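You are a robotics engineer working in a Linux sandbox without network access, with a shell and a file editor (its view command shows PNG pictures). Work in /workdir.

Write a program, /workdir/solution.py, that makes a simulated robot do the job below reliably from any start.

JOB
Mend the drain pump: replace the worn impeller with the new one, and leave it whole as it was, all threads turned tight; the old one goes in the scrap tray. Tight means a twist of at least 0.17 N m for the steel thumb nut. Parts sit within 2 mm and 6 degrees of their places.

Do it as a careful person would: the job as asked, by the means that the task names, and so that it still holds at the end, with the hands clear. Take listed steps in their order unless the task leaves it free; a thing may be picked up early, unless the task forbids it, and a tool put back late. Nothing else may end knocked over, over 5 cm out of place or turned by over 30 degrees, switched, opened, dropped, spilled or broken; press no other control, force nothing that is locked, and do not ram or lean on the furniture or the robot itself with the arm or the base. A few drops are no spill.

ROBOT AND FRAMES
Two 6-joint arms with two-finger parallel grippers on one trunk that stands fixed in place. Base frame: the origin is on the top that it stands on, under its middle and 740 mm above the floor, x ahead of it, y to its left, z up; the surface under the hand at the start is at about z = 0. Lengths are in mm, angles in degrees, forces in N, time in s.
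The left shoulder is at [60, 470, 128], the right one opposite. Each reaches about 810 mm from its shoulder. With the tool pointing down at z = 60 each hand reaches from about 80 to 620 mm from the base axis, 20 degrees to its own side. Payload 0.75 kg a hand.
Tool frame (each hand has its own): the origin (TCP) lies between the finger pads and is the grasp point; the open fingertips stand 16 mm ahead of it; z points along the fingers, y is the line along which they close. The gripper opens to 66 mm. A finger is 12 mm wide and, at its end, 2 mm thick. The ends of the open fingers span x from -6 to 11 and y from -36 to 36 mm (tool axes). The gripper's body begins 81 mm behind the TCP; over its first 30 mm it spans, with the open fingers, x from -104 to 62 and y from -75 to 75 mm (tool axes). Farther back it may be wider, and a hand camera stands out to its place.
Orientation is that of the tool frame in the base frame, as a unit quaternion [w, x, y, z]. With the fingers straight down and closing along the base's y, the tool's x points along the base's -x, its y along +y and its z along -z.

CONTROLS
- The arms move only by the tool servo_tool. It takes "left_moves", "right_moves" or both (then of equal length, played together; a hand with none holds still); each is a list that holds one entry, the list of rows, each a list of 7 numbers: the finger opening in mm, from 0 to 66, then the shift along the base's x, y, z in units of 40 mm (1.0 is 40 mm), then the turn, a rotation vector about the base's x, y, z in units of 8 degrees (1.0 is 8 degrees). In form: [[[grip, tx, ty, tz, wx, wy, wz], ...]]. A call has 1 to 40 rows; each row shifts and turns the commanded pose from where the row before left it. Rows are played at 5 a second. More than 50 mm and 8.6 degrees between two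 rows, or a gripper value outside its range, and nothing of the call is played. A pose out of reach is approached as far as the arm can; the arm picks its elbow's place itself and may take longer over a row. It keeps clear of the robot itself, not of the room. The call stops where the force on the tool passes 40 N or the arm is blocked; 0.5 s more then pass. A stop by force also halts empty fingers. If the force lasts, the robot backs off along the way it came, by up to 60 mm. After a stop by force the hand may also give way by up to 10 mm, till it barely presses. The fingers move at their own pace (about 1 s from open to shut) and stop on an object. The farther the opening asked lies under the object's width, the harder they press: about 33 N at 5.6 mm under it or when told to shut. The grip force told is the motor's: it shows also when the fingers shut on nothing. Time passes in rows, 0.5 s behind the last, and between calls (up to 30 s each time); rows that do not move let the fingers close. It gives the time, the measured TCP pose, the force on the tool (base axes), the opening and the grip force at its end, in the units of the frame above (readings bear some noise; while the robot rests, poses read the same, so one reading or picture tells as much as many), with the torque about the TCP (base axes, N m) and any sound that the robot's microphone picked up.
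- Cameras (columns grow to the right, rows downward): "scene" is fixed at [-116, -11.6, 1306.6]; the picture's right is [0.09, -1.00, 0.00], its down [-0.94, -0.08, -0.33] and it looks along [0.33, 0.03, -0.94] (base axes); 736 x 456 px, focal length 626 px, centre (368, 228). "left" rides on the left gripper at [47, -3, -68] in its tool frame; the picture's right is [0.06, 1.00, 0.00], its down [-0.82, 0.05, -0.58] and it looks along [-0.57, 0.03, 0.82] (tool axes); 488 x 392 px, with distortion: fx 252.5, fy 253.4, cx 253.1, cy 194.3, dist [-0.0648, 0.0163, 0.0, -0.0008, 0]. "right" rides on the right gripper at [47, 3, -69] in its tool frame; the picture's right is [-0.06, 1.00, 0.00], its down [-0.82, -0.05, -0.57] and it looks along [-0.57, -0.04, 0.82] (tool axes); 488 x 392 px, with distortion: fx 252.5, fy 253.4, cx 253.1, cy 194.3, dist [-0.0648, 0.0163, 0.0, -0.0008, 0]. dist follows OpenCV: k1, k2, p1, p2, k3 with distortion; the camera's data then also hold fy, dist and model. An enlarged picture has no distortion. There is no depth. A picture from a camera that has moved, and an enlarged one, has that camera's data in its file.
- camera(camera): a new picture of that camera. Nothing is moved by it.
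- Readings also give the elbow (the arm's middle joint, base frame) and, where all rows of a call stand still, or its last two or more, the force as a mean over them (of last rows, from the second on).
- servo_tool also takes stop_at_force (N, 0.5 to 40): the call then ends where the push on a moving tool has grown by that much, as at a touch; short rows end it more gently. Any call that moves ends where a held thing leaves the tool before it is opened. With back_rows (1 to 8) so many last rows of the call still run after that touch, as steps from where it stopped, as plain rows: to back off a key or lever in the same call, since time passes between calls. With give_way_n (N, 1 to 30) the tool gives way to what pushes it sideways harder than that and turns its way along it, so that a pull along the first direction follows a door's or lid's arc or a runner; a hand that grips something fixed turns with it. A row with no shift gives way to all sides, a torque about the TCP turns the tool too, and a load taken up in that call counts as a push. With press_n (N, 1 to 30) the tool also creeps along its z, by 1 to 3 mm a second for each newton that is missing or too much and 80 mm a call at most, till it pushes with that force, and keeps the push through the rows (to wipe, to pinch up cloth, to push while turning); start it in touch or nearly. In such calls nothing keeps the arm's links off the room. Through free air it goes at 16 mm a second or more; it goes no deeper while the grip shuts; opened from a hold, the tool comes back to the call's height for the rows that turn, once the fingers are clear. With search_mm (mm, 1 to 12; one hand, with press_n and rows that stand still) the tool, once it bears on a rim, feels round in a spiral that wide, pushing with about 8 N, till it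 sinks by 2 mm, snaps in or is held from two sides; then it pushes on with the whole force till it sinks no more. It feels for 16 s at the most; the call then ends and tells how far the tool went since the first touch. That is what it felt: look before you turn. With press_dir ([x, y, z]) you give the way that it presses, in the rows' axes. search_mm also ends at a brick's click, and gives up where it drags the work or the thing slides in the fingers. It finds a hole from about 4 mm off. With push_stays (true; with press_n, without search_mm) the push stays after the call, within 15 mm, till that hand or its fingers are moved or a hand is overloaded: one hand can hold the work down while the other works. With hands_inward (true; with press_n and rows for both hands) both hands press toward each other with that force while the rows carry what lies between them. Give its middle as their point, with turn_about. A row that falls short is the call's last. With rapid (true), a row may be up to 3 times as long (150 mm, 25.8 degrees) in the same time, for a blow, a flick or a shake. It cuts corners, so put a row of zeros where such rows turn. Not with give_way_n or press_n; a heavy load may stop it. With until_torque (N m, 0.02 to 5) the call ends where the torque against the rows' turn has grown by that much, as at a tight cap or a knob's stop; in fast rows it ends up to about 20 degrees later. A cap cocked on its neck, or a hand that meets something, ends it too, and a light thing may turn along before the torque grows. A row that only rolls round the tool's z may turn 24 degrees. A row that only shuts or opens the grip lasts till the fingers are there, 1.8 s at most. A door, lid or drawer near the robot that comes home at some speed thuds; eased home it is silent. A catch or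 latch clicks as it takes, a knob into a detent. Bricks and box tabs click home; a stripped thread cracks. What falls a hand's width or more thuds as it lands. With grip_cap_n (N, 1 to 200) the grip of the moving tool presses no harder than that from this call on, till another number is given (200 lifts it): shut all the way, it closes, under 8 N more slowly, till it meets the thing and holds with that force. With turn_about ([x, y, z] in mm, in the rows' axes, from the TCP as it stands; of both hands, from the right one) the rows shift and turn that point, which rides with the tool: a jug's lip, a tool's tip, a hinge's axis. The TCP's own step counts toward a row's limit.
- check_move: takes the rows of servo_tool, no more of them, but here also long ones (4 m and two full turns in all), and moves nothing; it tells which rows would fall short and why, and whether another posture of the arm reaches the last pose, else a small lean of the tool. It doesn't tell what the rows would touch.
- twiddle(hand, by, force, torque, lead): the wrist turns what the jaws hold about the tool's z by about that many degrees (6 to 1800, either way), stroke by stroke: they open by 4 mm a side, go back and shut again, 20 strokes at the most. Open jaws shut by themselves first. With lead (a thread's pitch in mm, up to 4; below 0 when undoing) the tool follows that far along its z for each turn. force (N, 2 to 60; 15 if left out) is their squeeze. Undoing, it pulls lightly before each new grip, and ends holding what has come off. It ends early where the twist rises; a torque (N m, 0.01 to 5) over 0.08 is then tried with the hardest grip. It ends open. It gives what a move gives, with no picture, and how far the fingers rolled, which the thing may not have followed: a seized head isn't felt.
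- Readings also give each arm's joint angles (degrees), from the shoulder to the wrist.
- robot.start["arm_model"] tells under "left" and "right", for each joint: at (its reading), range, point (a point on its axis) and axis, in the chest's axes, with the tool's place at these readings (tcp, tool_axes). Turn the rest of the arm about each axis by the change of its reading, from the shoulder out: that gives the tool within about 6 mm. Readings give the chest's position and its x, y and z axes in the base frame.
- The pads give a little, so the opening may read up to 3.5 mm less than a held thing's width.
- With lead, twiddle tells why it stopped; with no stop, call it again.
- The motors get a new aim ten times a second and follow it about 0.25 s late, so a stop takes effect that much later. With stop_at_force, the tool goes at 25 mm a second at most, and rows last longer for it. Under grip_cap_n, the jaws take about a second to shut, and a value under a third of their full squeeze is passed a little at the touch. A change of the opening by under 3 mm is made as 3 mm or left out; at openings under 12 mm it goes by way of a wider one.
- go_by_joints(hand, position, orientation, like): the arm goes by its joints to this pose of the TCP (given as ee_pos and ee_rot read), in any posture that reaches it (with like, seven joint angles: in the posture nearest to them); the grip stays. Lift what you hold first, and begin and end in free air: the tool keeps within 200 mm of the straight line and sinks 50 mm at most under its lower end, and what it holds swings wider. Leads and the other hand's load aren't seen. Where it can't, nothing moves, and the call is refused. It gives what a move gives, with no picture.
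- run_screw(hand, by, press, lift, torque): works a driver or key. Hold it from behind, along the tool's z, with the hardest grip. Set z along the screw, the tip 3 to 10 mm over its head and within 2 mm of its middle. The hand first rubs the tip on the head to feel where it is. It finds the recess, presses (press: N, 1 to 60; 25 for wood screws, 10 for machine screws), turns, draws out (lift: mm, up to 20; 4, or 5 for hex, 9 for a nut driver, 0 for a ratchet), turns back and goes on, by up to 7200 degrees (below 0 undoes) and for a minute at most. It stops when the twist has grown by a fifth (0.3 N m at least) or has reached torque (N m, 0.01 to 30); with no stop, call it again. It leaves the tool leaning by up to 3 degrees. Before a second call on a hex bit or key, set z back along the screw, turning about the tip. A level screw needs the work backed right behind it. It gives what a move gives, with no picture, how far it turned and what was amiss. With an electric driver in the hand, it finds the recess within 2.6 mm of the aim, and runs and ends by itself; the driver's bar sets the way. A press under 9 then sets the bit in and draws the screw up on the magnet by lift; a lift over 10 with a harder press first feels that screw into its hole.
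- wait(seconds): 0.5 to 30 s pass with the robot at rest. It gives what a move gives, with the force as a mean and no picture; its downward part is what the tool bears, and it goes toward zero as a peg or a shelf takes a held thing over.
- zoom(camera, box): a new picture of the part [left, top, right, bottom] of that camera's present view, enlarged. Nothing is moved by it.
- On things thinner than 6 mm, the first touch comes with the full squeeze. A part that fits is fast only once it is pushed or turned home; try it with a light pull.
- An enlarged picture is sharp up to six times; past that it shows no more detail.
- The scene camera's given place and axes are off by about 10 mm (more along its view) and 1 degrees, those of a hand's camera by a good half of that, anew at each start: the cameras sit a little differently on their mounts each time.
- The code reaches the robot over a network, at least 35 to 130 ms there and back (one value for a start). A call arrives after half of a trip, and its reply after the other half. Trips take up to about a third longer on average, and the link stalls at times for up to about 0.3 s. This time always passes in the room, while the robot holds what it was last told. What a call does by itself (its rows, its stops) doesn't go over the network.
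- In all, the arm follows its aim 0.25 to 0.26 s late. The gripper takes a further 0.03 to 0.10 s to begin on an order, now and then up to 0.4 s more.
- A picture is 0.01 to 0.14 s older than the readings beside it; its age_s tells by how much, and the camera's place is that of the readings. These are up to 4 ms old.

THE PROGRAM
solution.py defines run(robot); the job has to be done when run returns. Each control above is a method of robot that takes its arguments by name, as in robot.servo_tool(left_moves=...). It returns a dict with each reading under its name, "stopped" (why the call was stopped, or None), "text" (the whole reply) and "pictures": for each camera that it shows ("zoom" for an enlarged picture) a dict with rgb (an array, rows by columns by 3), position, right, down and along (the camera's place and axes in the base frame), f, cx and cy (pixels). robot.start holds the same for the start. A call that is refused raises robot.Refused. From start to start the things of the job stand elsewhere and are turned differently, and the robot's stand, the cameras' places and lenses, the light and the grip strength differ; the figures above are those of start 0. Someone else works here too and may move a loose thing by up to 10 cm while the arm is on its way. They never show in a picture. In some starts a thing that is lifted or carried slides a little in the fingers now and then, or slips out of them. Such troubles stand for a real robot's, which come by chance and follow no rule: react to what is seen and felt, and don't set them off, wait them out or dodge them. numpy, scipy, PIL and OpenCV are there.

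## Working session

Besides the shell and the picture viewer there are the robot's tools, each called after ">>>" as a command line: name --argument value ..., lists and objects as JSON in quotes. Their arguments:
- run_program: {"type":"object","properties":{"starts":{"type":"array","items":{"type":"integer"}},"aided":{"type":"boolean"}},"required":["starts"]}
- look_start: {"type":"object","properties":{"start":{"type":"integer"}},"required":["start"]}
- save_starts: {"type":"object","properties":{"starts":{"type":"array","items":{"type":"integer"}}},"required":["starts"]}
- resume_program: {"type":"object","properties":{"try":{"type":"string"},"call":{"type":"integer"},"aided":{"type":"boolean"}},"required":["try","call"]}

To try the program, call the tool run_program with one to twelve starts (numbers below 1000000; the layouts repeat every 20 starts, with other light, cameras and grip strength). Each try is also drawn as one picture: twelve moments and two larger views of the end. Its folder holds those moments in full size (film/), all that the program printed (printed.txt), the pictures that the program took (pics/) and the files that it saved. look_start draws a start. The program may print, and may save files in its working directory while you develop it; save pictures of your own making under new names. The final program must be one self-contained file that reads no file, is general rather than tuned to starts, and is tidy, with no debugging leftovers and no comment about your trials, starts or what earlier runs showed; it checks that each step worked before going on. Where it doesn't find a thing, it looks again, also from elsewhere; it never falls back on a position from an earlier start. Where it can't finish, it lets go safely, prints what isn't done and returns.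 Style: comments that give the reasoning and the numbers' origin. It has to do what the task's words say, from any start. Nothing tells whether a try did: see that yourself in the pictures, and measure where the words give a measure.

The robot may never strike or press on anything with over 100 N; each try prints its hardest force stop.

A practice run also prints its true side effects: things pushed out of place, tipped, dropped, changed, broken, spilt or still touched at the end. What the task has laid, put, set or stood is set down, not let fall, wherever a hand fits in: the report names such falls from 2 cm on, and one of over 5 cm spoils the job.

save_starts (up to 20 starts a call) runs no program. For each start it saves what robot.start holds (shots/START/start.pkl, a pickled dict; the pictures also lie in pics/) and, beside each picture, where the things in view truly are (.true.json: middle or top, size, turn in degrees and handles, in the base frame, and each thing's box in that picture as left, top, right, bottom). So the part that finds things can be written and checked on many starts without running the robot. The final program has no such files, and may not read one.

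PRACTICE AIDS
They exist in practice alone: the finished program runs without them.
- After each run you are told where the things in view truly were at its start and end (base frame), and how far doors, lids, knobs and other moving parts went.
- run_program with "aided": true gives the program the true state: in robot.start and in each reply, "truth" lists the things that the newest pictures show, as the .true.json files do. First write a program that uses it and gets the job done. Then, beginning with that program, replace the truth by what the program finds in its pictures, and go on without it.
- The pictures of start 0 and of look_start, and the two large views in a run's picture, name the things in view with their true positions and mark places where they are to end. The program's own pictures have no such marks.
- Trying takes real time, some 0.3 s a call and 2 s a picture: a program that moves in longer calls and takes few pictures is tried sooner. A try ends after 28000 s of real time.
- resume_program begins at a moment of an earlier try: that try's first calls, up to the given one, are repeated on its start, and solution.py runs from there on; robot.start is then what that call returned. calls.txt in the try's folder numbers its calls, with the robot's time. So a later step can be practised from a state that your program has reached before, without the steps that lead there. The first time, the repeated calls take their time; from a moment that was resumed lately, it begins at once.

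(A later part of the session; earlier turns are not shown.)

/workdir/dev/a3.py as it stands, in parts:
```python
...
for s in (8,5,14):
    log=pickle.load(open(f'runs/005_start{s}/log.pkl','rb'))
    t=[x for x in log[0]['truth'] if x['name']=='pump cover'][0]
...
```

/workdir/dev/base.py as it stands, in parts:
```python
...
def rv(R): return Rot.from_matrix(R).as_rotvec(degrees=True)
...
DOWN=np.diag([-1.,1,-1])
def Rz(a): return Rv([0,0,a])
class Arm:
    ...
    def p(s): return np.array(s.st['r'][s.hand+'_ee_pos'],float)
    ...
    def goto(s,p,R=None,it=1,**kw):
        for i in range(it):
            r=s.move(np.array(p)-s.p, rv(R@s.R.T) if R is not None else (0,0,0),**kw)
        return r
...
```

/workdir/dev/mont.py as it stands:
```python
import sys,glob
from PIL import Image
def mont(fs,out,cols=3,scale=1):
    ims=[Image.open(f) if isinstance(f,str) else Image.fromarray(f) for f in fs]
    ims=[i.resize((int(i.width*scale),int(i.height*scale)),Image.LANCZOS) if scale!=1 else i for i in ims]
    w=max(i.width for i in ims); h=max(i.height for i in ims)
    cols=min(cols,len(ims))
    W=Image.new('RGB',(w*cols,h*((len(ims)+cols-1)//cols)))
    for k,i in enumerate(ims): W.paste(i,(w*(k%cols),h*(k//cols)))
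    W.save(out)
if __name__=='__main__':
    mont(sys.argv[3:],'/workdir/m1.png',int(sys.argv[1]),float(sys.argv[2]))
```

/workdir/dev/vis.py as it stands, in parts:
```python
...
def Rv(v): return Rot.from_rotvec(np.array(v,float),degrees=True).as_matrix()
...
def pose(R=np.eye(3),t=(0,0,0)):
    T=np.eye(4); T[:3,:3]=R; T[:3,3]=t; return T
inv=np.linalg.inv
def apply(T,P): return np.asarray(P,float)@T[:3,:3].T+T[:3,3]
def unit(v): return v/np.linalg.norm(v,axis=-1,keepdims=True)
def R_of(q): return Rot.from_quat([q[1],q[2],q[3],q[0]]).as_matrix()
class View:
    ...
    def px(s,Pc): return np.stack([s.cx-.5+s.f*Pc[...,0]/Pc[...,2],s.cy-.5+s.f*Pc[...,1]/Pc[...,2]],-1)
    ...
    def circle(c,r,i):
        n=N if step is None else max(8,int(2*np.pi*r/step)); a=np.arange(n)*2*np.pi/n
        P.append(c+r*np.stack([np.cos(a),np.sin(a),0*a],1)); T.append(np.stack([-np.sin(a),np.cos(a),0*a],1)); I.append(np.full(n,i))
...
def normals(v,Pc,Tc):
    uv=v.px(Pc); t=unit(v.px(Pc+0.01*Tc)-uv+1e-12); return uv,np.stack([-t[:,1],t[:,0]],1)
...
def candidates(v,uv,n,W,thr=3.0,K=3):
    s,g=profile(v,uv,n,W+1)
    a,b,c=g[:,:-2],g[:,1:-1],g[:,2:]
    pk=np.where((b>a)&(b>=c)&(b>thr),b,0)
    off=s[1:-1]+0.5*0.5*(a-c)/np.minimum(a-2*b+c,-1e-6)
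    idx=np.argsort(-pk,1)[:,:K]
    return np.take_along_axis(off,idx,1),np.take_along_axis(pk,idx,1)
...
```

View /workdir/m1.png

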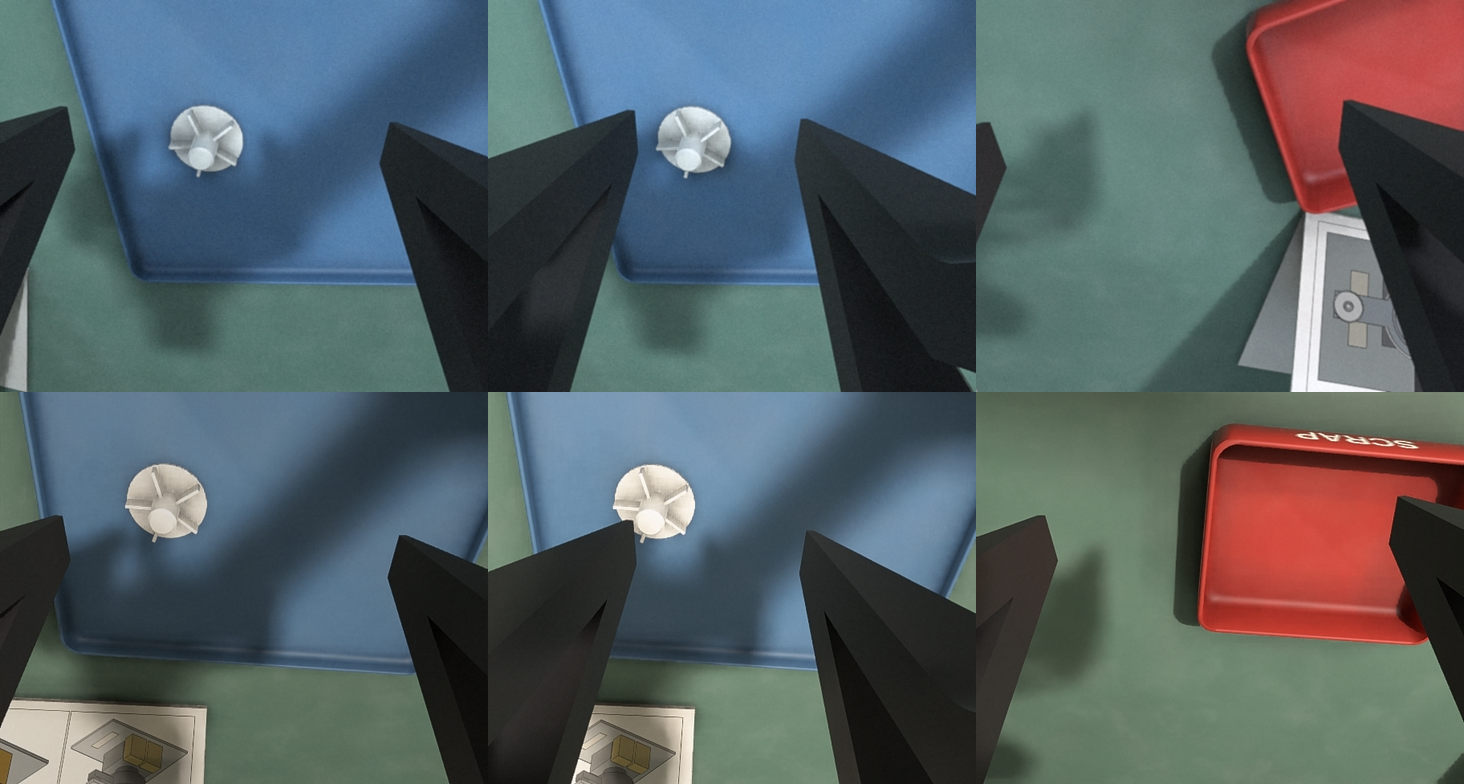

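```bash
cd /workdir
cat > dev/f1.py <<'EOF'
import pickle
from vis import *
from mont import mont
from scipy.optimize import least_squares
X={(8,'left'):[3.57,2.4,-8.,0.13,-0.49,0.01],(8,'right'):[-1.15,8.47,1.34,-0.16,-0.53,-0.14],(5,'left'):[4.2,2.66,-2.43,0.71,-0.15,-0.02],(5,'right'):[-0.58,-1.07,0.11,-0.01,-0.23,-0.01],(14,'left'):[1.67,3.17,4.46,-0.13,-0.09,-0.05],(14,'right'):[-3.97,2.41,-0.37,-0.38,0.47,-0.06]}
keys=list(X); obs=[]
for s in (8,5,14):
    for l in pickle.load(open(f'runs/005_start{s}/log.pkl','rb')):
        if l['tag']!='fing': continue
        h=l['hand']; v=View(l['pic']); tool=pose(R_of(l['read'][h+'_ee_rot']),l['read'][h+'_ee_pos'])
        obs.append(dict(k=keys.index((s,h)),v=v,M=inv(tool)@v.T,g=l['read'][h+'_finger_gap']))
print([o['g'] for o in obs])
def mount(o,x): return pose(Rv(x[3:6])@o['M'][:3,:3],o['M'][:3,3]+x[:3])
def pts(F,g):
    P=[];T=[];I=[]
    for sg in (1,-1):
        Q=(F+[0,g/2,0])*[1,sg,1]
        for i in range(4):
            n=(14,2,10,14)[i]; t=np.linspace(*((.02,.95),(.35,.65),(.12,.88),(.05,.98))[i],n)
            P.append(Q[i]+np.outer(t,Q[i+1]-Q[i])); T.append(np.tile(sg*unit(Q[i+1]-Q[i]),(n,1))); I+= [i]*n
    return np.vstack(P),np.vstack(T),np.array(I)
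F=np.array([[12,10,0],[5,2,16],[5,0,16],[-5,0,16],[-6,0,-4.]])
x=np.array([X[k] for k in keys],float); x0=x.copy()
def unpack(p):
    G=p[:15].reshape(5,3); return G,p[15:].reshape(-1,6)
for W in (25,25,15,10,6,4,3,3):
    M=[]
    for o in obs:
        v=o['v']; T=inv(mount(o,x[o['k']])); P,Tn,I=pts(F,o['g']); uv,n=normals(v,apply(T,P),Tn@T[:3,:3].T)
        ok=(uv>3).all(1)&(uv[:,0]<v.w-4)&(uv[:,1]<v.h-4)
        off,g=candidates(v,uv,n,W,K=1); ok&=g[:,0]>8
        M.append((ok,uv+n*off,n))
    def res(p):
        G,xx=unpack(p); r=[]
        for o,(ok,q,n) in zip(obs,M):
            P,_,_=pts(G,o['g']); r.append(((o['v'].px(apply(inv(mount(o,xx[o['k']])),P))-q)*n).sum(1)[ok])
        r=np.concatenate(r); r=np.sign(r)*np.sqrt(np.log1p((r/(W/5))**2))*W/5
        return np.r_[r,((xx-x0)/[.1,.1,3,.04,.04,.1]).ravel(),(G[:,2]-[0,G[2,2],16,G[2,2],-4])*[30,3,30,.3,30],(G-F).ravel()*.1]
    f=least_squares(res,np.r_[F.ravel(),x.ravel()],max_nfev=8); F,x=unpack(f.x)
    print(W,np.median(np.abs(f.fun)))
print(F); print(x-x0); print(x)
ims=[]
for o in obs[::4]:
    im=o['v'].rgb.copy(); P,_,_=pts(F,o['g'])
    for u in np.round(o['v'].px(apply(inv(mount(o,x[o['k']])),P))).astype(int): cv2.circle(im,tuple(map(int,u)),1,(255,255,0),-1)
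    ims.append(im[60:330])
mont(ims,'m1.png',3)
EOF
python3 dev/f1.py
```

```text
[66.0, 49.9, 34.0, 18.0, 66.0, 49.9, 34.0, 18.0, 66.0, 50.0, 34.0, 18.0, 66.0, 50.0, 34.0, 18.0, 65.9, 50.0, 34.0, 18.1, 65.9, 50.0, 34.0, 18.1]
25 0.6512891470994271
25 0.4965276483021568
15 0.4558055871976353
10 0.417924874528673
6 0.3743312320794521
4 0.3472576049845736
3 0.3547816694819718
3 0.35451410742171147
[[11.23  9.23  0.  ]
 [ 8.34  1.51 16.06]
 [ 8.31 -0.02 16.  ]
 [-1.48 -0.16 15.66]
 [-8.68  1.84 -4.  ]]
[[ 0.25 -0.08  1.48 -0.    0.05  0.42]
 [-0.94  0.49  1.52 -0.14 -0.18 -0.24]
 [-0.03 -0.19  1.57  0.02 -0.01  0.21]
 [ 0.07  0.28  2.16 -0.07  0.01 -0.37]
 [-0.2   0.13 -0.07  0.01 -0.04 -0.27]
 [ 0.86  0.17  1.3  -0.05  0.18  0.13]]
[[ 3.82  2.32 -6.52  0.13 -0.44  0.43]
 [-2.09  8.96  2.86 -0.3  -0.71 -0.38]
 [ 4.17  2.47 -0.86  0.73 -0.16  0.19]
 [-0.51 -0.79  2.27 -0.08 -0.22 -0.38]
 [ 1.47  3.3   4.39 -0.12 -0.13 -0.32]
 [-3.11  2.58  0.93 -0.43  0.65  0.07]]
```

View /workdir/m1.png

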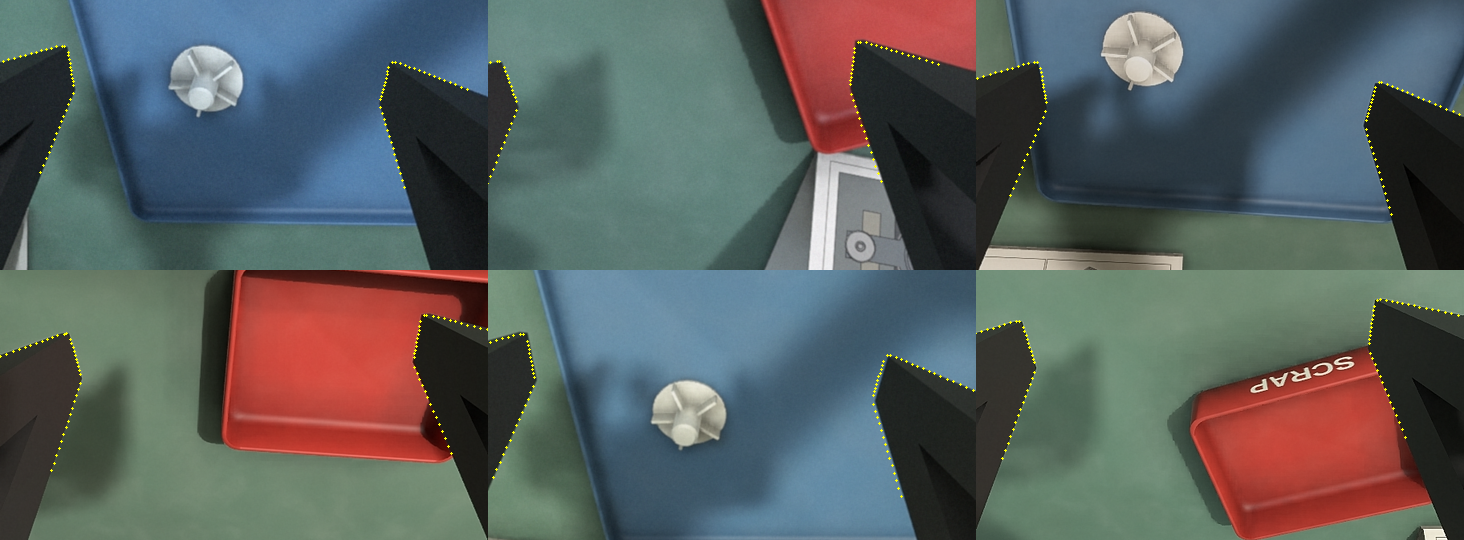

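```bash
cd /workdir; python3 - <<'EOF'
s=open('dev/f1.py').read()
s=s.replace("def mount(o,x): return pose(Rv(x[3:6])@o['M'][:3,:3],o['M'][:3,3]+x[:3])","def mount(o,x): return pose(Rz(x[6]))@pose(Rv(x[3:6])@o['M'][:3,:3],o['M'][:3,3]+x[:3])")
s=s.replace("Q=(F+[0,g/2,0])*[1,sg,1]","Q=((F[:5] if sg>0 else F[5:])+[0,g/2,0])*[1,sg,1]")
s=s.replace("x=np.array([X[k] for k in keys],float)","F=np.vstack([F,F]); x=np.array([X[k]+[0] for k in keys],float)")
s=s.replace("G=p[:15].reshape(5,3); return G,p[15:].reshape(-1,6)","G=p[:30].reshape(10,3); return G,p[30:].reshape(-1,7)")
s=s.replace("[.1,.1,3,.04,.04,.1]).ravel(),(G[:,2]-[0,G[2,2],16,G[2,2],-4])*[30,3,30,.3,30],","[.05,.05,3,.02,.02,.01,1]).ravel(),(G[:,2]-[0,G[2,2],16,G[2,2],-4,0,G[7,2],16,G[7,2],-4])*[30,3,30,.3,30,30,3,3,.3,30],")
s+='''
for o,(ok,q,n) in list(zip(obs,M))[::3]:
    P,_,I=pts(F,o['g']); r=((o['v'].px(apply(inv(mount(o,x[o['k']])),P))-q)*n).sum(1); I=I+4*(np.arange(len(I))>=len(I)//2)
    print(keys[o['k']],o['g'],np.array([np.median(r[ok&(I==i)]) if (ok&(I==i)).any() else np.nan for i in range(8)]))
'''
open('dev/f2.py','w').write(s)
EOF
python3 dev/f2.py 2>&1 | tail -32
```

```text
3 0.4268807624845875
3 0.4256769772313883
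[[10.71  9.55 -0.  ]
 [ 7.95  1.49 16.02]
 [ 7.96 -0.12 16.  ]
 [-1.58 -0.3  15.11]
 [-8.71  1.7  -4.  ]
 [10.69  9.89  0.  ]
 [ 7.76  2.05 16.26]
 [ 8.08  0.05 16.14]
 [-2.01 -0.1  16.13]
 [-9.65  2.05 -4.  ]]
[[-0.01 -0.27  1.5   0.07 -0.    0.01  0.64]
 [-0.02  0.04 -3.06 -0.01 -0.   -0.   -0.78]
 [-0.11 -0.23  1.13  0.05 -0.02  0.01  0.33]
 [-0.01  0.32  1.54 -0.07 -0.   -0.01 -0.69]
 [-0.18  0.13 -0.99 -0.03 -0.04 -0.   -0.47]
 [ 0.31  0.01  2.31  0.    0.06  0.    0.21]]
[[ 3.56  2.13 -6.5   0.2  -0.49  0.02  0.64]
 [-1.17  8.51 -1.72 -0.17 -0.53 -0.14 -0.78]
 [ 4.09  2.43 -1.3   0.76 -0.17 -0.01  0.33]
 [-0.59 -0.75  1.65 -0.08 -0.23 -0.02 -0.69]
 [ 1.49  3.3   3.47 -0.16 -0.13 -0.05 -0.47]
 [-3.66  2.42  1.94 -0.38  0.53 -0.06  0.21]]
(8, 'left') 66.0 [ 0.18  0.27  0.06 -0.01 -0.11 -0.31 -0.23 -0.12]
(8, 'left') 18.0 [-0.3  -0.69  0.17  0.69 -0.26 -1.05  0.08  0.07]
(8, 'right') 34.0 [ 1.57  0.35   nan -2.76 -0.37   nan   nan   nan]
(5, 'left') 50.0 [-0.95 -0.27  1.26  1.48 -0.47 -0.44  0.51  0.35]
(5, 'right') 66.0 [-2.71 -2.14 -0.34  0.18 -0.45  0.56  2.82  2.48]
(5, 'right') 18.0 [ 0.17 -0.07 -0.08  0.02  1.35  1.23 -0.68  0.73]
(14, 'left') 34.0 [ 0.16  0.11  0.56  0.37 -1.63 -0.69  2.97  2.99]
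(14, 'right') 50.0 [ 0.15 -0.37 -1.83 -2.08  0.03  0.18 -0.74 -0.2 ]
```

```bash
cd /workdir; cat > dev/f3.py <<'EOF'
src=open('dev/f1.py').read().split('for W in')[0]
exec(src)
F=np.array([[11.23,9.23,0],[8.34,1.51,16],[8.31,0,16],[-1.48,0,16],[-8.68,1.84,-4]])
# image corners A' A B per finger from free line fits, then their rays cut with z=16 under the roll-calibrated mount
for o in obs:
    v=o['v']; Mt=mount(o,x[o['k']]); T=inv(Mt); out=[]
    P,Tn,I=pts(F,o['g']); uv,n=normals(v,apply(T,P),Tn@T[:3,:3].T); half=len(P)//2
    for f in (0,1):
        sl=slice(f*half,(f+1)*half); u,nn,ii=uv[sl].copy(),n[sl],I[sl]
        for W in (20,12,6):
            off,g=candidates(v,u,nn,W,K=1); ok=(g[:,0]>8)&(u>3).all(1)&(u[:,0]<v.w-4)
            u+=least_squares(lambda d:(off[:,0]-nn@d)[ok],[0,0],loss='cauchy').x
        off,g=candidates(v,u,nn,4,K=1); ok=(g[:,0]>8)&(u>3).all(1)&(u[:,0]<v.w-4); q=u+nn*off
        Ls=[]
        for i in (0,2,3):
            m=ok&(ii==i)
            if m.sum()<3: Ls.append(np.full(3,np.nan)); continue
            l=cv2.fitLine(q[m].astype(np.float32),cv2.DIST_HUBER,0,.01,.01).ravel(); Ls.append(np.array([l[1],-l[0],l[0]*l[3]-l[1]*l[2]]))
        for a,b in ((0,1),(1,2)):
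            c=np.cross(Ls[a],Ls[b]); d=Mt[:3,:3]@v.ray(c[:2]/c[2]); p=Mt[:3,3]+d*(16-Mt[2,3])/d[2]
            out+=[p[0],abs(p[1])-o['g']/2]
    print(keys[o['k']],o['g'],np.array(out))
EOF
python3 dev/f3.py 2>&1 | tail -24
```

```text
(8, 'left') 66.0 [ 8.09  0.82 -2.55  0.94  7.51  0.18 -3.11 -0.05]
(8, 'left') 49.9 [ 8.06  0.81 -2.59  0.88  7.7   0.09 -3.01 -0.16]
(8, 'left') 34.0 [ 8.03  0.46 -2.77  0.57  7.76 -0.   -2.93 -0.24]
(8, 'left') 18.0 [ 8.2   0.33 -2.65  0.42  8.13 -0.06 -2.55 -0.38]
(8, 'right') 66.0 [ 9.75 -0.46 -0.89 -0.53   nan   nan -1.31  1.72]
(8, 'right') 49.9 [ 9.6  -0.62 -1.14 -0.69  9.2   1.8  -1.37  1.73]
(8, 'right') 34.0 [  nan   nan   nan   nan  9.37  1.56 -1.31  1.53]
(8, 'right') 18.0 [ 9.92 -1.18 -0.94 -1.27  9.49  1.53 -1.19  1.51]
(5, 'left') 66.0 [ 8.11  0.69 -2.61  0.75  7.87  0.5  -2.93  0.32]
(5, 'left') 50.0 [ 8.37  0.76 -2.48  0.85  8.18  0.18 -2.68 -0.03]
(5, 'left') 34.0 [ 8.4   0.6  -2.55  0.69  8.28 -0.04 -2.6  -0.25]
(5, 'left') 18.0 [ 8.49  0.44 -2.57  0.52  8.43 -0.22 -2.59 -0.4 ]
(5, 'right') 66.0 [ 7.8   0.15 -2.88 -0.01  8.05  1.52 -2.68  1.57]
(5, 'right') 50.0 [ 7.8  -0.2  -3.05 -0.35  7.9   1.47 -2.92  1.52]
(5, 'right') 34.0 [ 7.71 -0.2  -3.15 -0.37  7.77  1.03 -3.13  1.08]
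(5, 'right') 18.0 [ 7.92 -0.37 -3.16 -0.51  8.19 -0.07 -1.9   0.28]
(14, 'left') 65.9 [ 8.89  0.27 -1.63  0.17  9.84 -0.03 -0.67 -0.03]
(14, 'left') 50.0 [ 8.94  0.22 -1.67  0.12  9.59 -0.17 -1.06 -0.18]
(14, 'left') 34.0 [ 9.25 -0.3  -1.51 -0.42  9.72  0.46 -0.95  0.42]
(14, 'left') 18.1 [ 9.45 -0.35 -1.36 -0.5   9.8   0.31 -0.78  0.31]
(14, 'right') 65.9 [ 7.25  0.28 -3.32  0.17  6.95  0.75 -3.61  0.73]
(14, 'right') 50.0 [ 7.24  0.14 -3.51  0.04  6.93  0.65 -3.69  0.62]
(14, 'right') 34.0 [ 7.22  0.04 -3.59 -0.04  6.92  0.5  -3.79  0.48]
(14, 'right') 18.1 [ 7.21 -0.08 -3.49 -0.24  6.9   0.2  -3.86  0.18]
```

```bash
cd /workdir
cat > dev/kin.py <<'EOF'
def pose(R=np.eye(3),t=(0,0,0)):
    T=np.eye(4); T[:3,:3]=R; T[:3,3]=t; return T
def apply(T,P): return np.asarray(P,float)@T[:3,:3].T+T[:3,3]
IDX=[0,1,3,4,5,6]
def fk(m,q):
    T=np.eye(4); out=[]
    for k,i in enumerate(IDX):
        a=np.array(m['axis'][i]); p=np.array(m['point'][i])+[0,0,128]
        out.append((apply(T,p),T[:3,:3]@a))
        R=Rv(a*(q[k]-m['at'][i])); T=T@pose(R,p-R@p)
    T=T@pose(Rot.from_matrix(np.array(m['tool_axes']).T).as_matrix(),np.array(m['tcp'])+[0,0,128])
    J=np.array([np.r_[np.cross(a,T[:3,3]-p)*np.pi/180,a] for p,a in out]).T
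    return T,J
def ik(m,T,q):
    q=np.array(q,float)
    for i in range(8):
        F,J=fk(m,q); q+=np.linalg.solve(J,np.r_[T[:3,3]-F[:3,3],rv(T[:3,:3]@F[:3,:3].T)])
    return q
EOF
cat > dev/e4.py <<'EOF'
def run(robot):
    st={'r':robot.start}; L=Arm(robot,'left',st); Rr=Arm(robot,'right',st)
    m=robot.start['arm_model']['left']
    Rr.goto([250,-380,300])
    C=[pose(L.R,L.p)]
    def qq(): return ik(m,pose(L.R,L.p),np.array(L.g('joint angles'))[IDX])
    def send(Ts,**kw):
        rows=[]
        for T in Ts:
            rows.append([66,*((T[:3,3]-C[0][:3,3])/40),*(rv(T[:3,:3]@C[0][:3,:3].T)/8)]); C[0]=T
        L.rows(rows,**kw)
    def line(q1,n):
        q0=ik(m,C[0],qq()); send([fk(m,q0+(q1-q0)*(i+1)/n)[0] for i in range(n)])
    q0=ik(m,pose(Rz(-60)@DOWN,[320,30,190]),qq())
    line(q0,12); print('lag',q0-qq())
    out=[]
    q=q0.copy()
    for s,n in ((1,14),(-1,22),(1,16)):
        for i in range(n):
            q=q+s*0.1; line(q,1); out.append(np.r_[q-q0,qq()-q0]); print('%.1f'%(q-q0)[0],qq()-q0,L.g('ft_force'))
    rng=np.random.default_rng(0)
    for i in range(14):
        q1=q0+rng.uniform(-3,3,6); qa=qq(); line(q1,3); print('big',qq()-qa,'lag',q1-qq())
    for per in (1,2):
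      for i in range(5):
        q1=q0+rng.uniform(-2,2,6); line(q1,3); a=q1-qq()
        n=38//per
        send([fk(m,q1+np.array([1,1,1,1,1,1])*(1.2 if per==1 else .9)*(1-k/n)*(-1)**k)[0] for k in range(n) for _ in range(per)]+[fk(m,q1)[0]])
        print('dither',per,a,q1-qq(),C[0][:3,3]-L.p)
EOF
cat dev/base.py dev/kin.py dev/e4.py > solution.py
```

```text
(no output)
```

>>> run_program --starts '[8,14]'

```text
start 8: the program ran to its end; ended at 161 s after 88 calls; force stops 0; side effects: none; picture: runs/006_start8/film.png
truly, at the start (base frame, mm): pump motor middle [249.0, 21.0, 56.0], turned -123.0 degrees; new impeller middle [339.0, 292.0, 18.0], turned -80.0 degrees; lint strainer middle [246.0, 23.0, 95.0], turned -123.0 degrees; pump cover middle [246.0, 23.0, 113.0], turned -123.0 degrees; steel thumb nut middle [278.0, 73.0, 103.0], turned -123.0 degrees; steel thumb nut middle [214.0, -28.0, 103.0], turned -123.0 degrees; scrap tray top [308.0, -229.0, 4.0], turned -67.0 degrees; scrap tray middle [308.0, -229.0, 18.0], turned -67.0 degrees; pump leaflet middle [540.0, -78.0, 133.0], turned -100.0 degrees; pump parts tray middle [320.0, 349.0, 8.0], turned -80.0 degrees
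truly, at the end (base frame, mm): pump motor middle [249.0, 21.0, 56.0], turned -123.0 degrees; new impeller middle [339.0, 292.0, 18.0], turned -80.0 degrees; lint strainer middle [246.0, 23.0, 95.0], turned -123.0 degrees; pump cover middle [246.0, 23.0, 113.0], turned -123.0 degrees; steel thumb nut middle [278.0, 73.0, 103.0], turned -123.0 degrees; steel thumb nut middle [214.0, -28.0, 103.0], turned -123.0 degrees; scrap tray top [308.0, -229.0, 4.0], turned -67.0 degrees; pump leaflet middle [540.0, -78.0, 133.0], turned -100.0 degrees; scrap tray middle [308.0, -229.0, 18.0], turned -67.0 degrees; pump parts tray middle [320.0, 349.0, 8.0], turned -80.0 degrees
 0.31  0.49  1.27  0.73  0.05] [1.3, -0.7, 1.2]
0.5 [-0.38  0.27  0.78  1.54  0.72  0.09] [0.4, -0.6, 2.4]
0.6 [-0.11  0.52  0.68  1.36  1.2   0.08] [-1.3, 3.2, -0.2]
0.7 [-0.12  0.83  0.63  1.61  1.58  0.11] [-1.9, 4.4, -1.9]
0.8 [0.03 0.83 0.7  1.6  1.25 0.26] [0.7, -1.0, 1.1]
big [ 0.12 -0.46 -3.82 -3.54  1.4   1.36] lag [ 0.67 -1.76  0.36 -0.96 -0.78  0.85]
big [-0.02  0.5   3.53  5.31 -0.4  -4.12] lag [ 0.51  0.5  -0.16 -0.76 -0.36 -0.48]
big [ 1.33 -2.28  0.55 -4.17  0.49  2.32] lag [ 0.69 -1.4   0.41 -1.15 -0.56  0.42]
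big [-2.72  0.59 -3.1  -0.46 -1.08  0.53] lag [ 0.06  0.35 -0.7  -1.   -0.64  0.53]
big [ 1.24 -0.14  4.73  4.93  0.3   0.11] lag [ 0.71  0.26  0.38 -0.79 -0.84  0.44]
big [ 0.38  0.4  -4.86 -1.29 -0.58 -1.42] lag [ 0.77 -0.12  0.08 -1.06 -1.22 -0.19]
big [-0.87  2.02  5.52 -2.1  -0.78 -0.24] lag [ 0.42  0.87 -0.65 -1.14 -0.17  0.13]
big [ 0.21 -1.25 -2.98  2.78 -1.76  1.4 ] lag [ 0.86 -1.19 -0.93 -0.73 -0.48  0.53]
big [-2.34  1.39  1.1  -3.52  4.18 -2.87] lag [ 0.14  0.39  0.35 -1.12 -0.76  0.01]
big [ 1.13 -2.17 -1.96  3.12 -3.5   0.06] lag [ 0.52 -1.54  0.29 -0.89 -1.14 -0.09]
big [ 0.12  0.05 -1.49 -0.93  0.02  2.93] lag [ 0.81 -1.3  -0.38 -1.26 -0.75  0.69]
big [-0.81  2.57  1.8  -3.13  1.15  1.44] lag [ 0.39  0.59 -0.54 -0.98  0.09  0.79]
big [1.31 0.18 0.71 1.5  0.02 0.64] lag [ 0.52  0.49 -0.44 -0.56  0.02  0.55]
big [ 3.04 -1.23  1.15  0.59  0.04 -0.48] lag [ 0.54 -1.24 -0.04 -0.72 -0.57 -0.22]
dither 1 [ 0.24 -0.13 -0.61 -0.81 -0.22  0.19] [ 0.32 -0.38 -0.32 -0.97 -0.31 -0.01] [ 1.29 -1.16  4.9 ]
dither 1 [ 0.68  0.44 -0.97 -0.82 -0.29  0.59] [ 0.45 -0.41 -0.32 -0.95 -0.27  0.09] [ 0.02 -1.59  5.11]
dither 1 [ 0.03 -0.25 -0.44 -0.71 -0.34 -0.47] [ 0.47 -0.04 -0.9  -0.87 -0.26  0.37] [ 0.97 -3.66  4.67]
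dither 1 [ 0.79 -0.48 -0.61 -1.08 -0.72  0.78] [ 0.45 -0.23 -0.55 -0.81 -0.52  0.07] [ 0.49 -3.35  4.84]
dither 1 [ 0.46 -1.07  1.01 -1.15 -1.03 -0.04] [ 0.43 -0.53  0.09 -0.79 -0.94  0.14] [ 0.52 -2.76  4.17]
dither 2 [ 0.61 -0.89 -0.47 -0.56 -0.33  0.33] [ 0.49  0.   -0.74 -0.9  -0.37  0.42] [ 0.72 -3.58  3.63]
dither 2 [ 0.18 -0.39 -0.42 -0.59 -0.6   0.49] [ 0.36 -0.07 -0.49 -1.09 -0.58  0.36] [ 2.22 -2.57  3.03]
dither 2 [ 0.5  -0.98 -0.62 -0.96 -0.85  0.33] [ 0.11 -0.59 -0.08 -0.78 -0.56 -0.14] [ 2.19 -0.35  5.74]
dither 2 [ 0.09  0.42 -0.14 -0.76 -0.31  0.21] [ 0.26 -0.45 -0.38 -0.97 -0.93 -0.  ] [ 2.75 -2.79  5.84]
dither 2 [ 0.52 -1.01 -0.02 -0.75 -0.55 -0.49] [ 0.31 -0.56 -0.04 -1.04 -0.56  0.07] [ 1.44 -0.86  5.  ]

start 14: the program ran to its end; ended at 162 s after 88 calls; force stops 0; side effects: none; picture: runs/006_start14/film.png
truly, at the start (base frame, mm): pump motor middle [235.0, 12.0, 56.0], turned -157.0 degrees; new impeller middle [368.0, 311.0, 18.0], turned -81.0 degrees; lint strainer middle [234.0, 15.0, 95.0], turned -157.0 degrees; pump cover middle [234.0, 15.0, 113.0], turned -157.0 degrees; steel thumb nut middle [289.0, 39.0, 103.0], turned -157.0 degrees; steel thumb nut middle [179.0, -8.0, 103.0], turned -157.0 degrees; scrap tray top [417.0, -258.0, 4.0], turned -72.0 degrees; scrap tray middle [417.0, -258.0, 18.0], turned -72.0 degrees; pump leaflet middle [610.0, 50.0, 133.0], turned -90.0 degrees; pump parts tray middle [348.0, 368.0, 8.0], turned -81.0 degrees
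truly, at the end (base frame, mm): pump motor middle [235.0, 12.0, 56.0], turned -157.0 degrees; new impeller middle [368.0, 311.0, 18.0], turned -81.0 degrees; lint strainer middle [234.0, 15.0, 95.0], turned -157.0 degrees; pump cover middle [234.0, 15.0, 113.0], turned -157.0 degrees; steel thumb nut middle [289.0, 39.0, 103.0], turned -157.0 degrees; steel thumb nut middle [179.0, -8.0, 103.0], turned -157.0 degrees; scrap tray top [417.0, -258.0, 4.0], turned -72.0 degrees; pump leaflet middle [610.0, 50.0, 133.0], turned -90.0 degrees; scrap tray middle [417.0, -258.0, 18.0], turned -72.0 degrees; pump parts tray middle [348.0, 368.0, 8.0], turned -81.0 degrees
 0.56  1.22  0.52  0.15] [1.1, -3.2, 2.3]
0.5 [-0.44  0.6   0.54  1.92  1.08  0.09] [-1.6, 2.9, -0.5]
0.6 [-0.37  0.55  0.64  1.87  0.93  0.25] [-0.1, -0.8, 1.7]
0.7 [-0.27  0.53  1.27  1.92  0.41  0.24] [1.6, -1.3, 0.5]
0.8 [-0.26  0.61  1.18  1.98  0.52  0.26] [0.9, -1.6, 1.2]
big [ 0.18 -0.69 -3.04 -3.28  1.5   1.53] lag [ 0.9  -1.29 -0.9  -1.6  -0.14  0.69]
big [ 0.01  1.24  1.97  4.86  0.15 -4.46] lag [ 0.72  0.23  0.14 -0.95 -0.28 -0.31]
big [ 1.16 -2.17  0.44 -4.07  0.41  2.24] lag [ 1.06 -1.78  0.82 -1.44 -0.41  0.69]
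big [-2.54  0.56 -3.08 -0.33 -0.86  0.68] lag [ 0.25 -0.01 -0.31 -1.42 -0.7   0.65]
big [ 1.28  0.09  5.35  4.61 -0.39  0.3 ] lag [ 0.87 -0.34  0.15 -0.89 -0.23  0.37]
big [ 0.32  0.09 -5.01 -1.09 -0.49 -1.67] lag [ 0.99 -0.4  -0.01 -1.36 -0.69 -0.  ]
big [-0.63  2.38  4.82 -2.21 -0.39 -0.18] lag [ 0.4   0.22 -0.04 -1.34 -0.03  0.25]
big [ 0.14 -1.25 -3.28  2.95 -1.41  1.28] lag [ 0.91 -1.84 -0.02 -1.09 -0.68  0.78]
big [-2.37  0.74  2.35 -3.61  3.12 -2.25] lag [ 0.22  0.4   0.   -1.39  0.09 -0.36]
big [ 0.74 -2.48 -0.92  3.   -3.65 -0.55] lag [ 0.99 -1.22 -1.1  -1.05 -0.14  0.15]
big [ 0.39  0.09 -2.68 -0.78  0.43  2.86] lag [ 1.01 -1.02 -0.58 -1.56 -0.15  1.01]
big [-0.2   3.4   0.22 -3.27  2.37  1.96] lag [-0.01  0.04  0.85 -1.14 -0.54  0.58]
big [0.62 0.33 0.7  1.65 0.17 0.55] lag [ 0.82 -0.22  0.96 -0.87 -0.76  0.44]
big [ 3.04 -1.65  1.91  0.54 -0.82 -0.95] lag [ 0.83 -1.53  0.6  -0.98 -0.49  0.13]
dither 1 [ 0.37 -0.33 -0.18 -1.06 -0.18  0.04] [ 0.67 -0.59 -0.29 -1.17 -0.29  0.68] [-1.01 -2.16  6.6 ]
dither 1 [ 0.89  0.29 -2.13 -1.4   0.71  0.51] [ 0.51 -0.69 -0.79 -1.23  0.25  0.04] [ 0.02 -0.79 10.01]
dither 1 [ 0.25 -0.54 -1.28 -1.25  0.69  0.05] [ 0.55 -0.39 -0.97 -1.29  0.12  0.17] [ 0.87 -2.16  8.17]
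dither 1 [ 0.73 -0.63 -1.96 -1.28  0.24  0.32] [ 0.39 -0.33 -0.98 -1.22 -0.02 -0.03] [ 1.88 -1.86  7.94]
dither 1 [ 0.17 -0.91 -0.56 -1.33  0.09 -0.11] [ 0.52 -0.29 -0.26 -1.09 -0.16  0.02] [-0.08 -1.36  3.98]
dither 2 [ 0.59 -1.21  0.31 -0.91 -0.2   0.1 ] [ 0.57 -0.45 -0.17 -1.06 -0.53  0.22] [-0.18 -2.38  4.73]
dither 2 [ 0.3  -0.76 -0.21 -1.05 -0.57  0.56] [ 0.6  -0.34 -0.57 -1.19 -0.18  0.18] [ 0.02 -2.27  5.83]
dither 2 [ 0.75 -1.31 -0.94 -1.52 -0.01  0.33] [ 0.44 -0.57 -0.82 -1.12 -0.18  0.14] [ 0.89 -1.75  9.44]
dither 2 [ 0.15  0.02 -0.06 -1.06 -0.74  0.48] [ 0.45 -0.04 -0.32 -1.16 -0.37  0.15] [ 1.05 -1.79  1.94]
dither 2 [ 0.8  -0.84 -0.19 -1.03 -0.13 -0.25] [ 0.5  -0.67 -0.16 -1.14 -0.53  0.19] [ 0.34 -1.56  6.6 ]
```

```bash
cd /workdir; head -53 runs/006_start14/printed.txt | cut -c1-100
```

```text
lag [ 0.17 -0.36  0.27 -1.25 -0.93 -0.12]
0.1 [-0.12  0.47 -0.13  1.17  0.32  0.15] [2.7, -4.5, 1.9]
0.2 [-0.17  0.53 -0.21  1.36  0.89  0.13] [-0.9, 1.9, -0.7]
0.3 [-0.17  0.44 -0.02  1.35  0.55  0.13] [2.0, -2.6, 1.6]
0.4 [-0.15  0.52 -0.12  1.36  0.82  0.05] [-0.9, 1.1, 0.4]
0.5 [-0.12  0.52  0.47  1.38  0.74  0.08] [-1.2, 1.8, 0.4]
0.6 [-0.11  0.73  0.33  1.47  1.28  0.21] [-1.1, 2.2, -0.8]
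0.7 [-0.04  0.67  0.55  1.67  1.    0.3 ] [0.0, 1.6, 0.2]
0.8 [-0.01  0.65  0.62  1.68  0.95  0.48] [1.2, -1.4, 1.4]
0.9 [0.09 0.83 0.89 1.94 1.41 0.62] [-1.3, 3.6, -1.6]
1.0 [0.23 0.84 1.03 1.93 1.   0.75] [2.1, -1.4, 2.6]
1.1 [0.25 0.84 1.23 2.05 0.99 0.78] [1.0, -1.9, 1.8]
1.2 [0.31 0.86 1.34 2.28 1.26 0.88] [0.2, 0.6, 0.7]
1.3 [0.52 0.92 1.32 2.3  1.21 1.09] [1.1, -0.7, 2.1]
1.4 [0.55 0.94 1.8  2.59 1.2  1.09] [1.0, -1.4, 1.0]
1.3 [0.54 1.15 1.62 2.66 1.53 1.09] [-1.7, 3.0, -0.5]
1.2 [0.53 1.16 1.72 2.59 1.06 1.07] [1.5, -2.8, 2.8]
1.1 [0.53 1.23 1.63 2.56 1.5  1.07] [-2.5, 4.5, -2.5]
1.0 [0.55 1.17 1.7  2.23 1.15 1.2 ] [-0.5, 0.0, -0.1]
0.9 [0.53 1.17 1.67 2.29 1.28 1.19] [-3.4, 5.5, -2.6]
0.8 [0.53 1.01 1.7  2.23 0.64 1.01] [2.7, -4.6, 0.5]
0.7 [0.5  1.09 1.54 1.97 0.74 1.01] [0.4, 0.2, -0.7]
0.6 [0.51 1.15 1.35 1.88 0.94 0.95] [-2.2, 3.1, -1.5]
0.5 [0.34 1.17 1.03 1.89 0.82 0.69] [-1.1, 1.7, -0.8]
0.4 [0.29 1.12 0.71 1.77 1.   0.53] [-2.2, 3.0, -3.7]
0.3 [0.01 1.17 0.51 1.73 0.64 0.25] [0.5, -1.9, 0.0]
0.2 [0.01 1.09 0.21 1.67 0.93 0.24] [-2.2, 2.7, -2.5]
0.1 [-0.11  0.94  0.29  1.68  0.33 -0.03] [1.4, -2.1, 0.0]
0.0 [-0.23  1.1  -0.06  1.15  0.28 -0.07] [2.7, -3.5, 0.1]
-0.1 [-0.27  1.11 -0.06  1.16  0.54 -0.11] [1.9, -2.6, -0.1]
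-0.2 [-0.29  1.12 -0.12  1.16  0.59 -0.13] [-1.5, 0.9, -2.1]
-0.3 [-0.4   1.04 -0.1   1.02 -0.06 -0.26] [1.9, -3.7, 0.4]
-0.4 [-0.53  1.02 -0.11  1.02 -0.03 -0.39] [0.6, -1.5, -1.8]
-0.5 [-0.69  0.87 -0.13  0.85 -0.16 -0.67] [0.0, -0.7, -1.4]
-0.6 [-0.74  0.92 -0.74  0.79  0.3  -0.72] [-0.8, 1.6, -1.8]
-0.7 [-0.75  0.97 -0.9   0.63  0.12 -0.92] [-0.8, 1.2, -2.4]
-0.8 [-0.91  0.81 -1.11  0.55 -0.13 -0.93] [1.9, -5.2, 0.4]
-0.7 [-0.88  0.7  -0.97  0.5  -0.25 -0.91] [1.8, -4.0, -0.1]
-0.6 [-0.89  0.67 -0.73  0.5  -0.47 -0.92] [4.5, -7.7, 1.8]
-0.5 [-0.89  0.68 -0.72  0.71 -0.34 -0.89] [2.7, -4.3, 1.1]
-0.4 [-0.89  0.58 -0.43  0.77 -0.44 -0.89] [3.2, -5.0, 1.1]
-0.3 [-0.85  0.62 -0.48  0.74  0.24 -0.84] [0.8, 0.7, -0.6]
-0.2 [-0.86  0.51 -0.29  0.94  0.06 -0.83] [2.2, -2.6, 0.8]
-0.1 [-0.89  0.56  0.27  1.01  0.06 -0.85] [0.6, -0.4, -0.8]
0.0 [-0.87  0.63  0.12  1.07  0.23 -0.72] [2.8, -3.4, 1.6]
0.1 [-0.83  0.52  0.86  1.23 -0.34 -0.67] [3.5, -5.7, 2.0]
0.2 [-0.67  0.51  0.65  1.21  0.54 -0.4 ] [-2.9, 5.2, -2.1]
0.3 [-0.58  0.64  0.41  1.26  0.49 -0.15] [1.4, -1.5, 1.5]
0.4 [-0.37  0.6   0.56  1.22  0.52  0.15] [1.1, -3.2, 2.3]
0.5 [-0.44  0.6   0.54  1.92  1.08  0.09] [-1.6, 2.9, -0.5]
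0.6 [-0.37  0.55  0.64  1.87  0.93  0.25] [-0.1, -0.8, 1.7]
0.7 [-0.27  0.53  1.27  1.92  0.41  0.24] [1.6, -1.3, 0.5]
0.8 [-0.26  0.61  1.18  1.98  0.52  0.26] [0.9, -1.6, 1.2]
```

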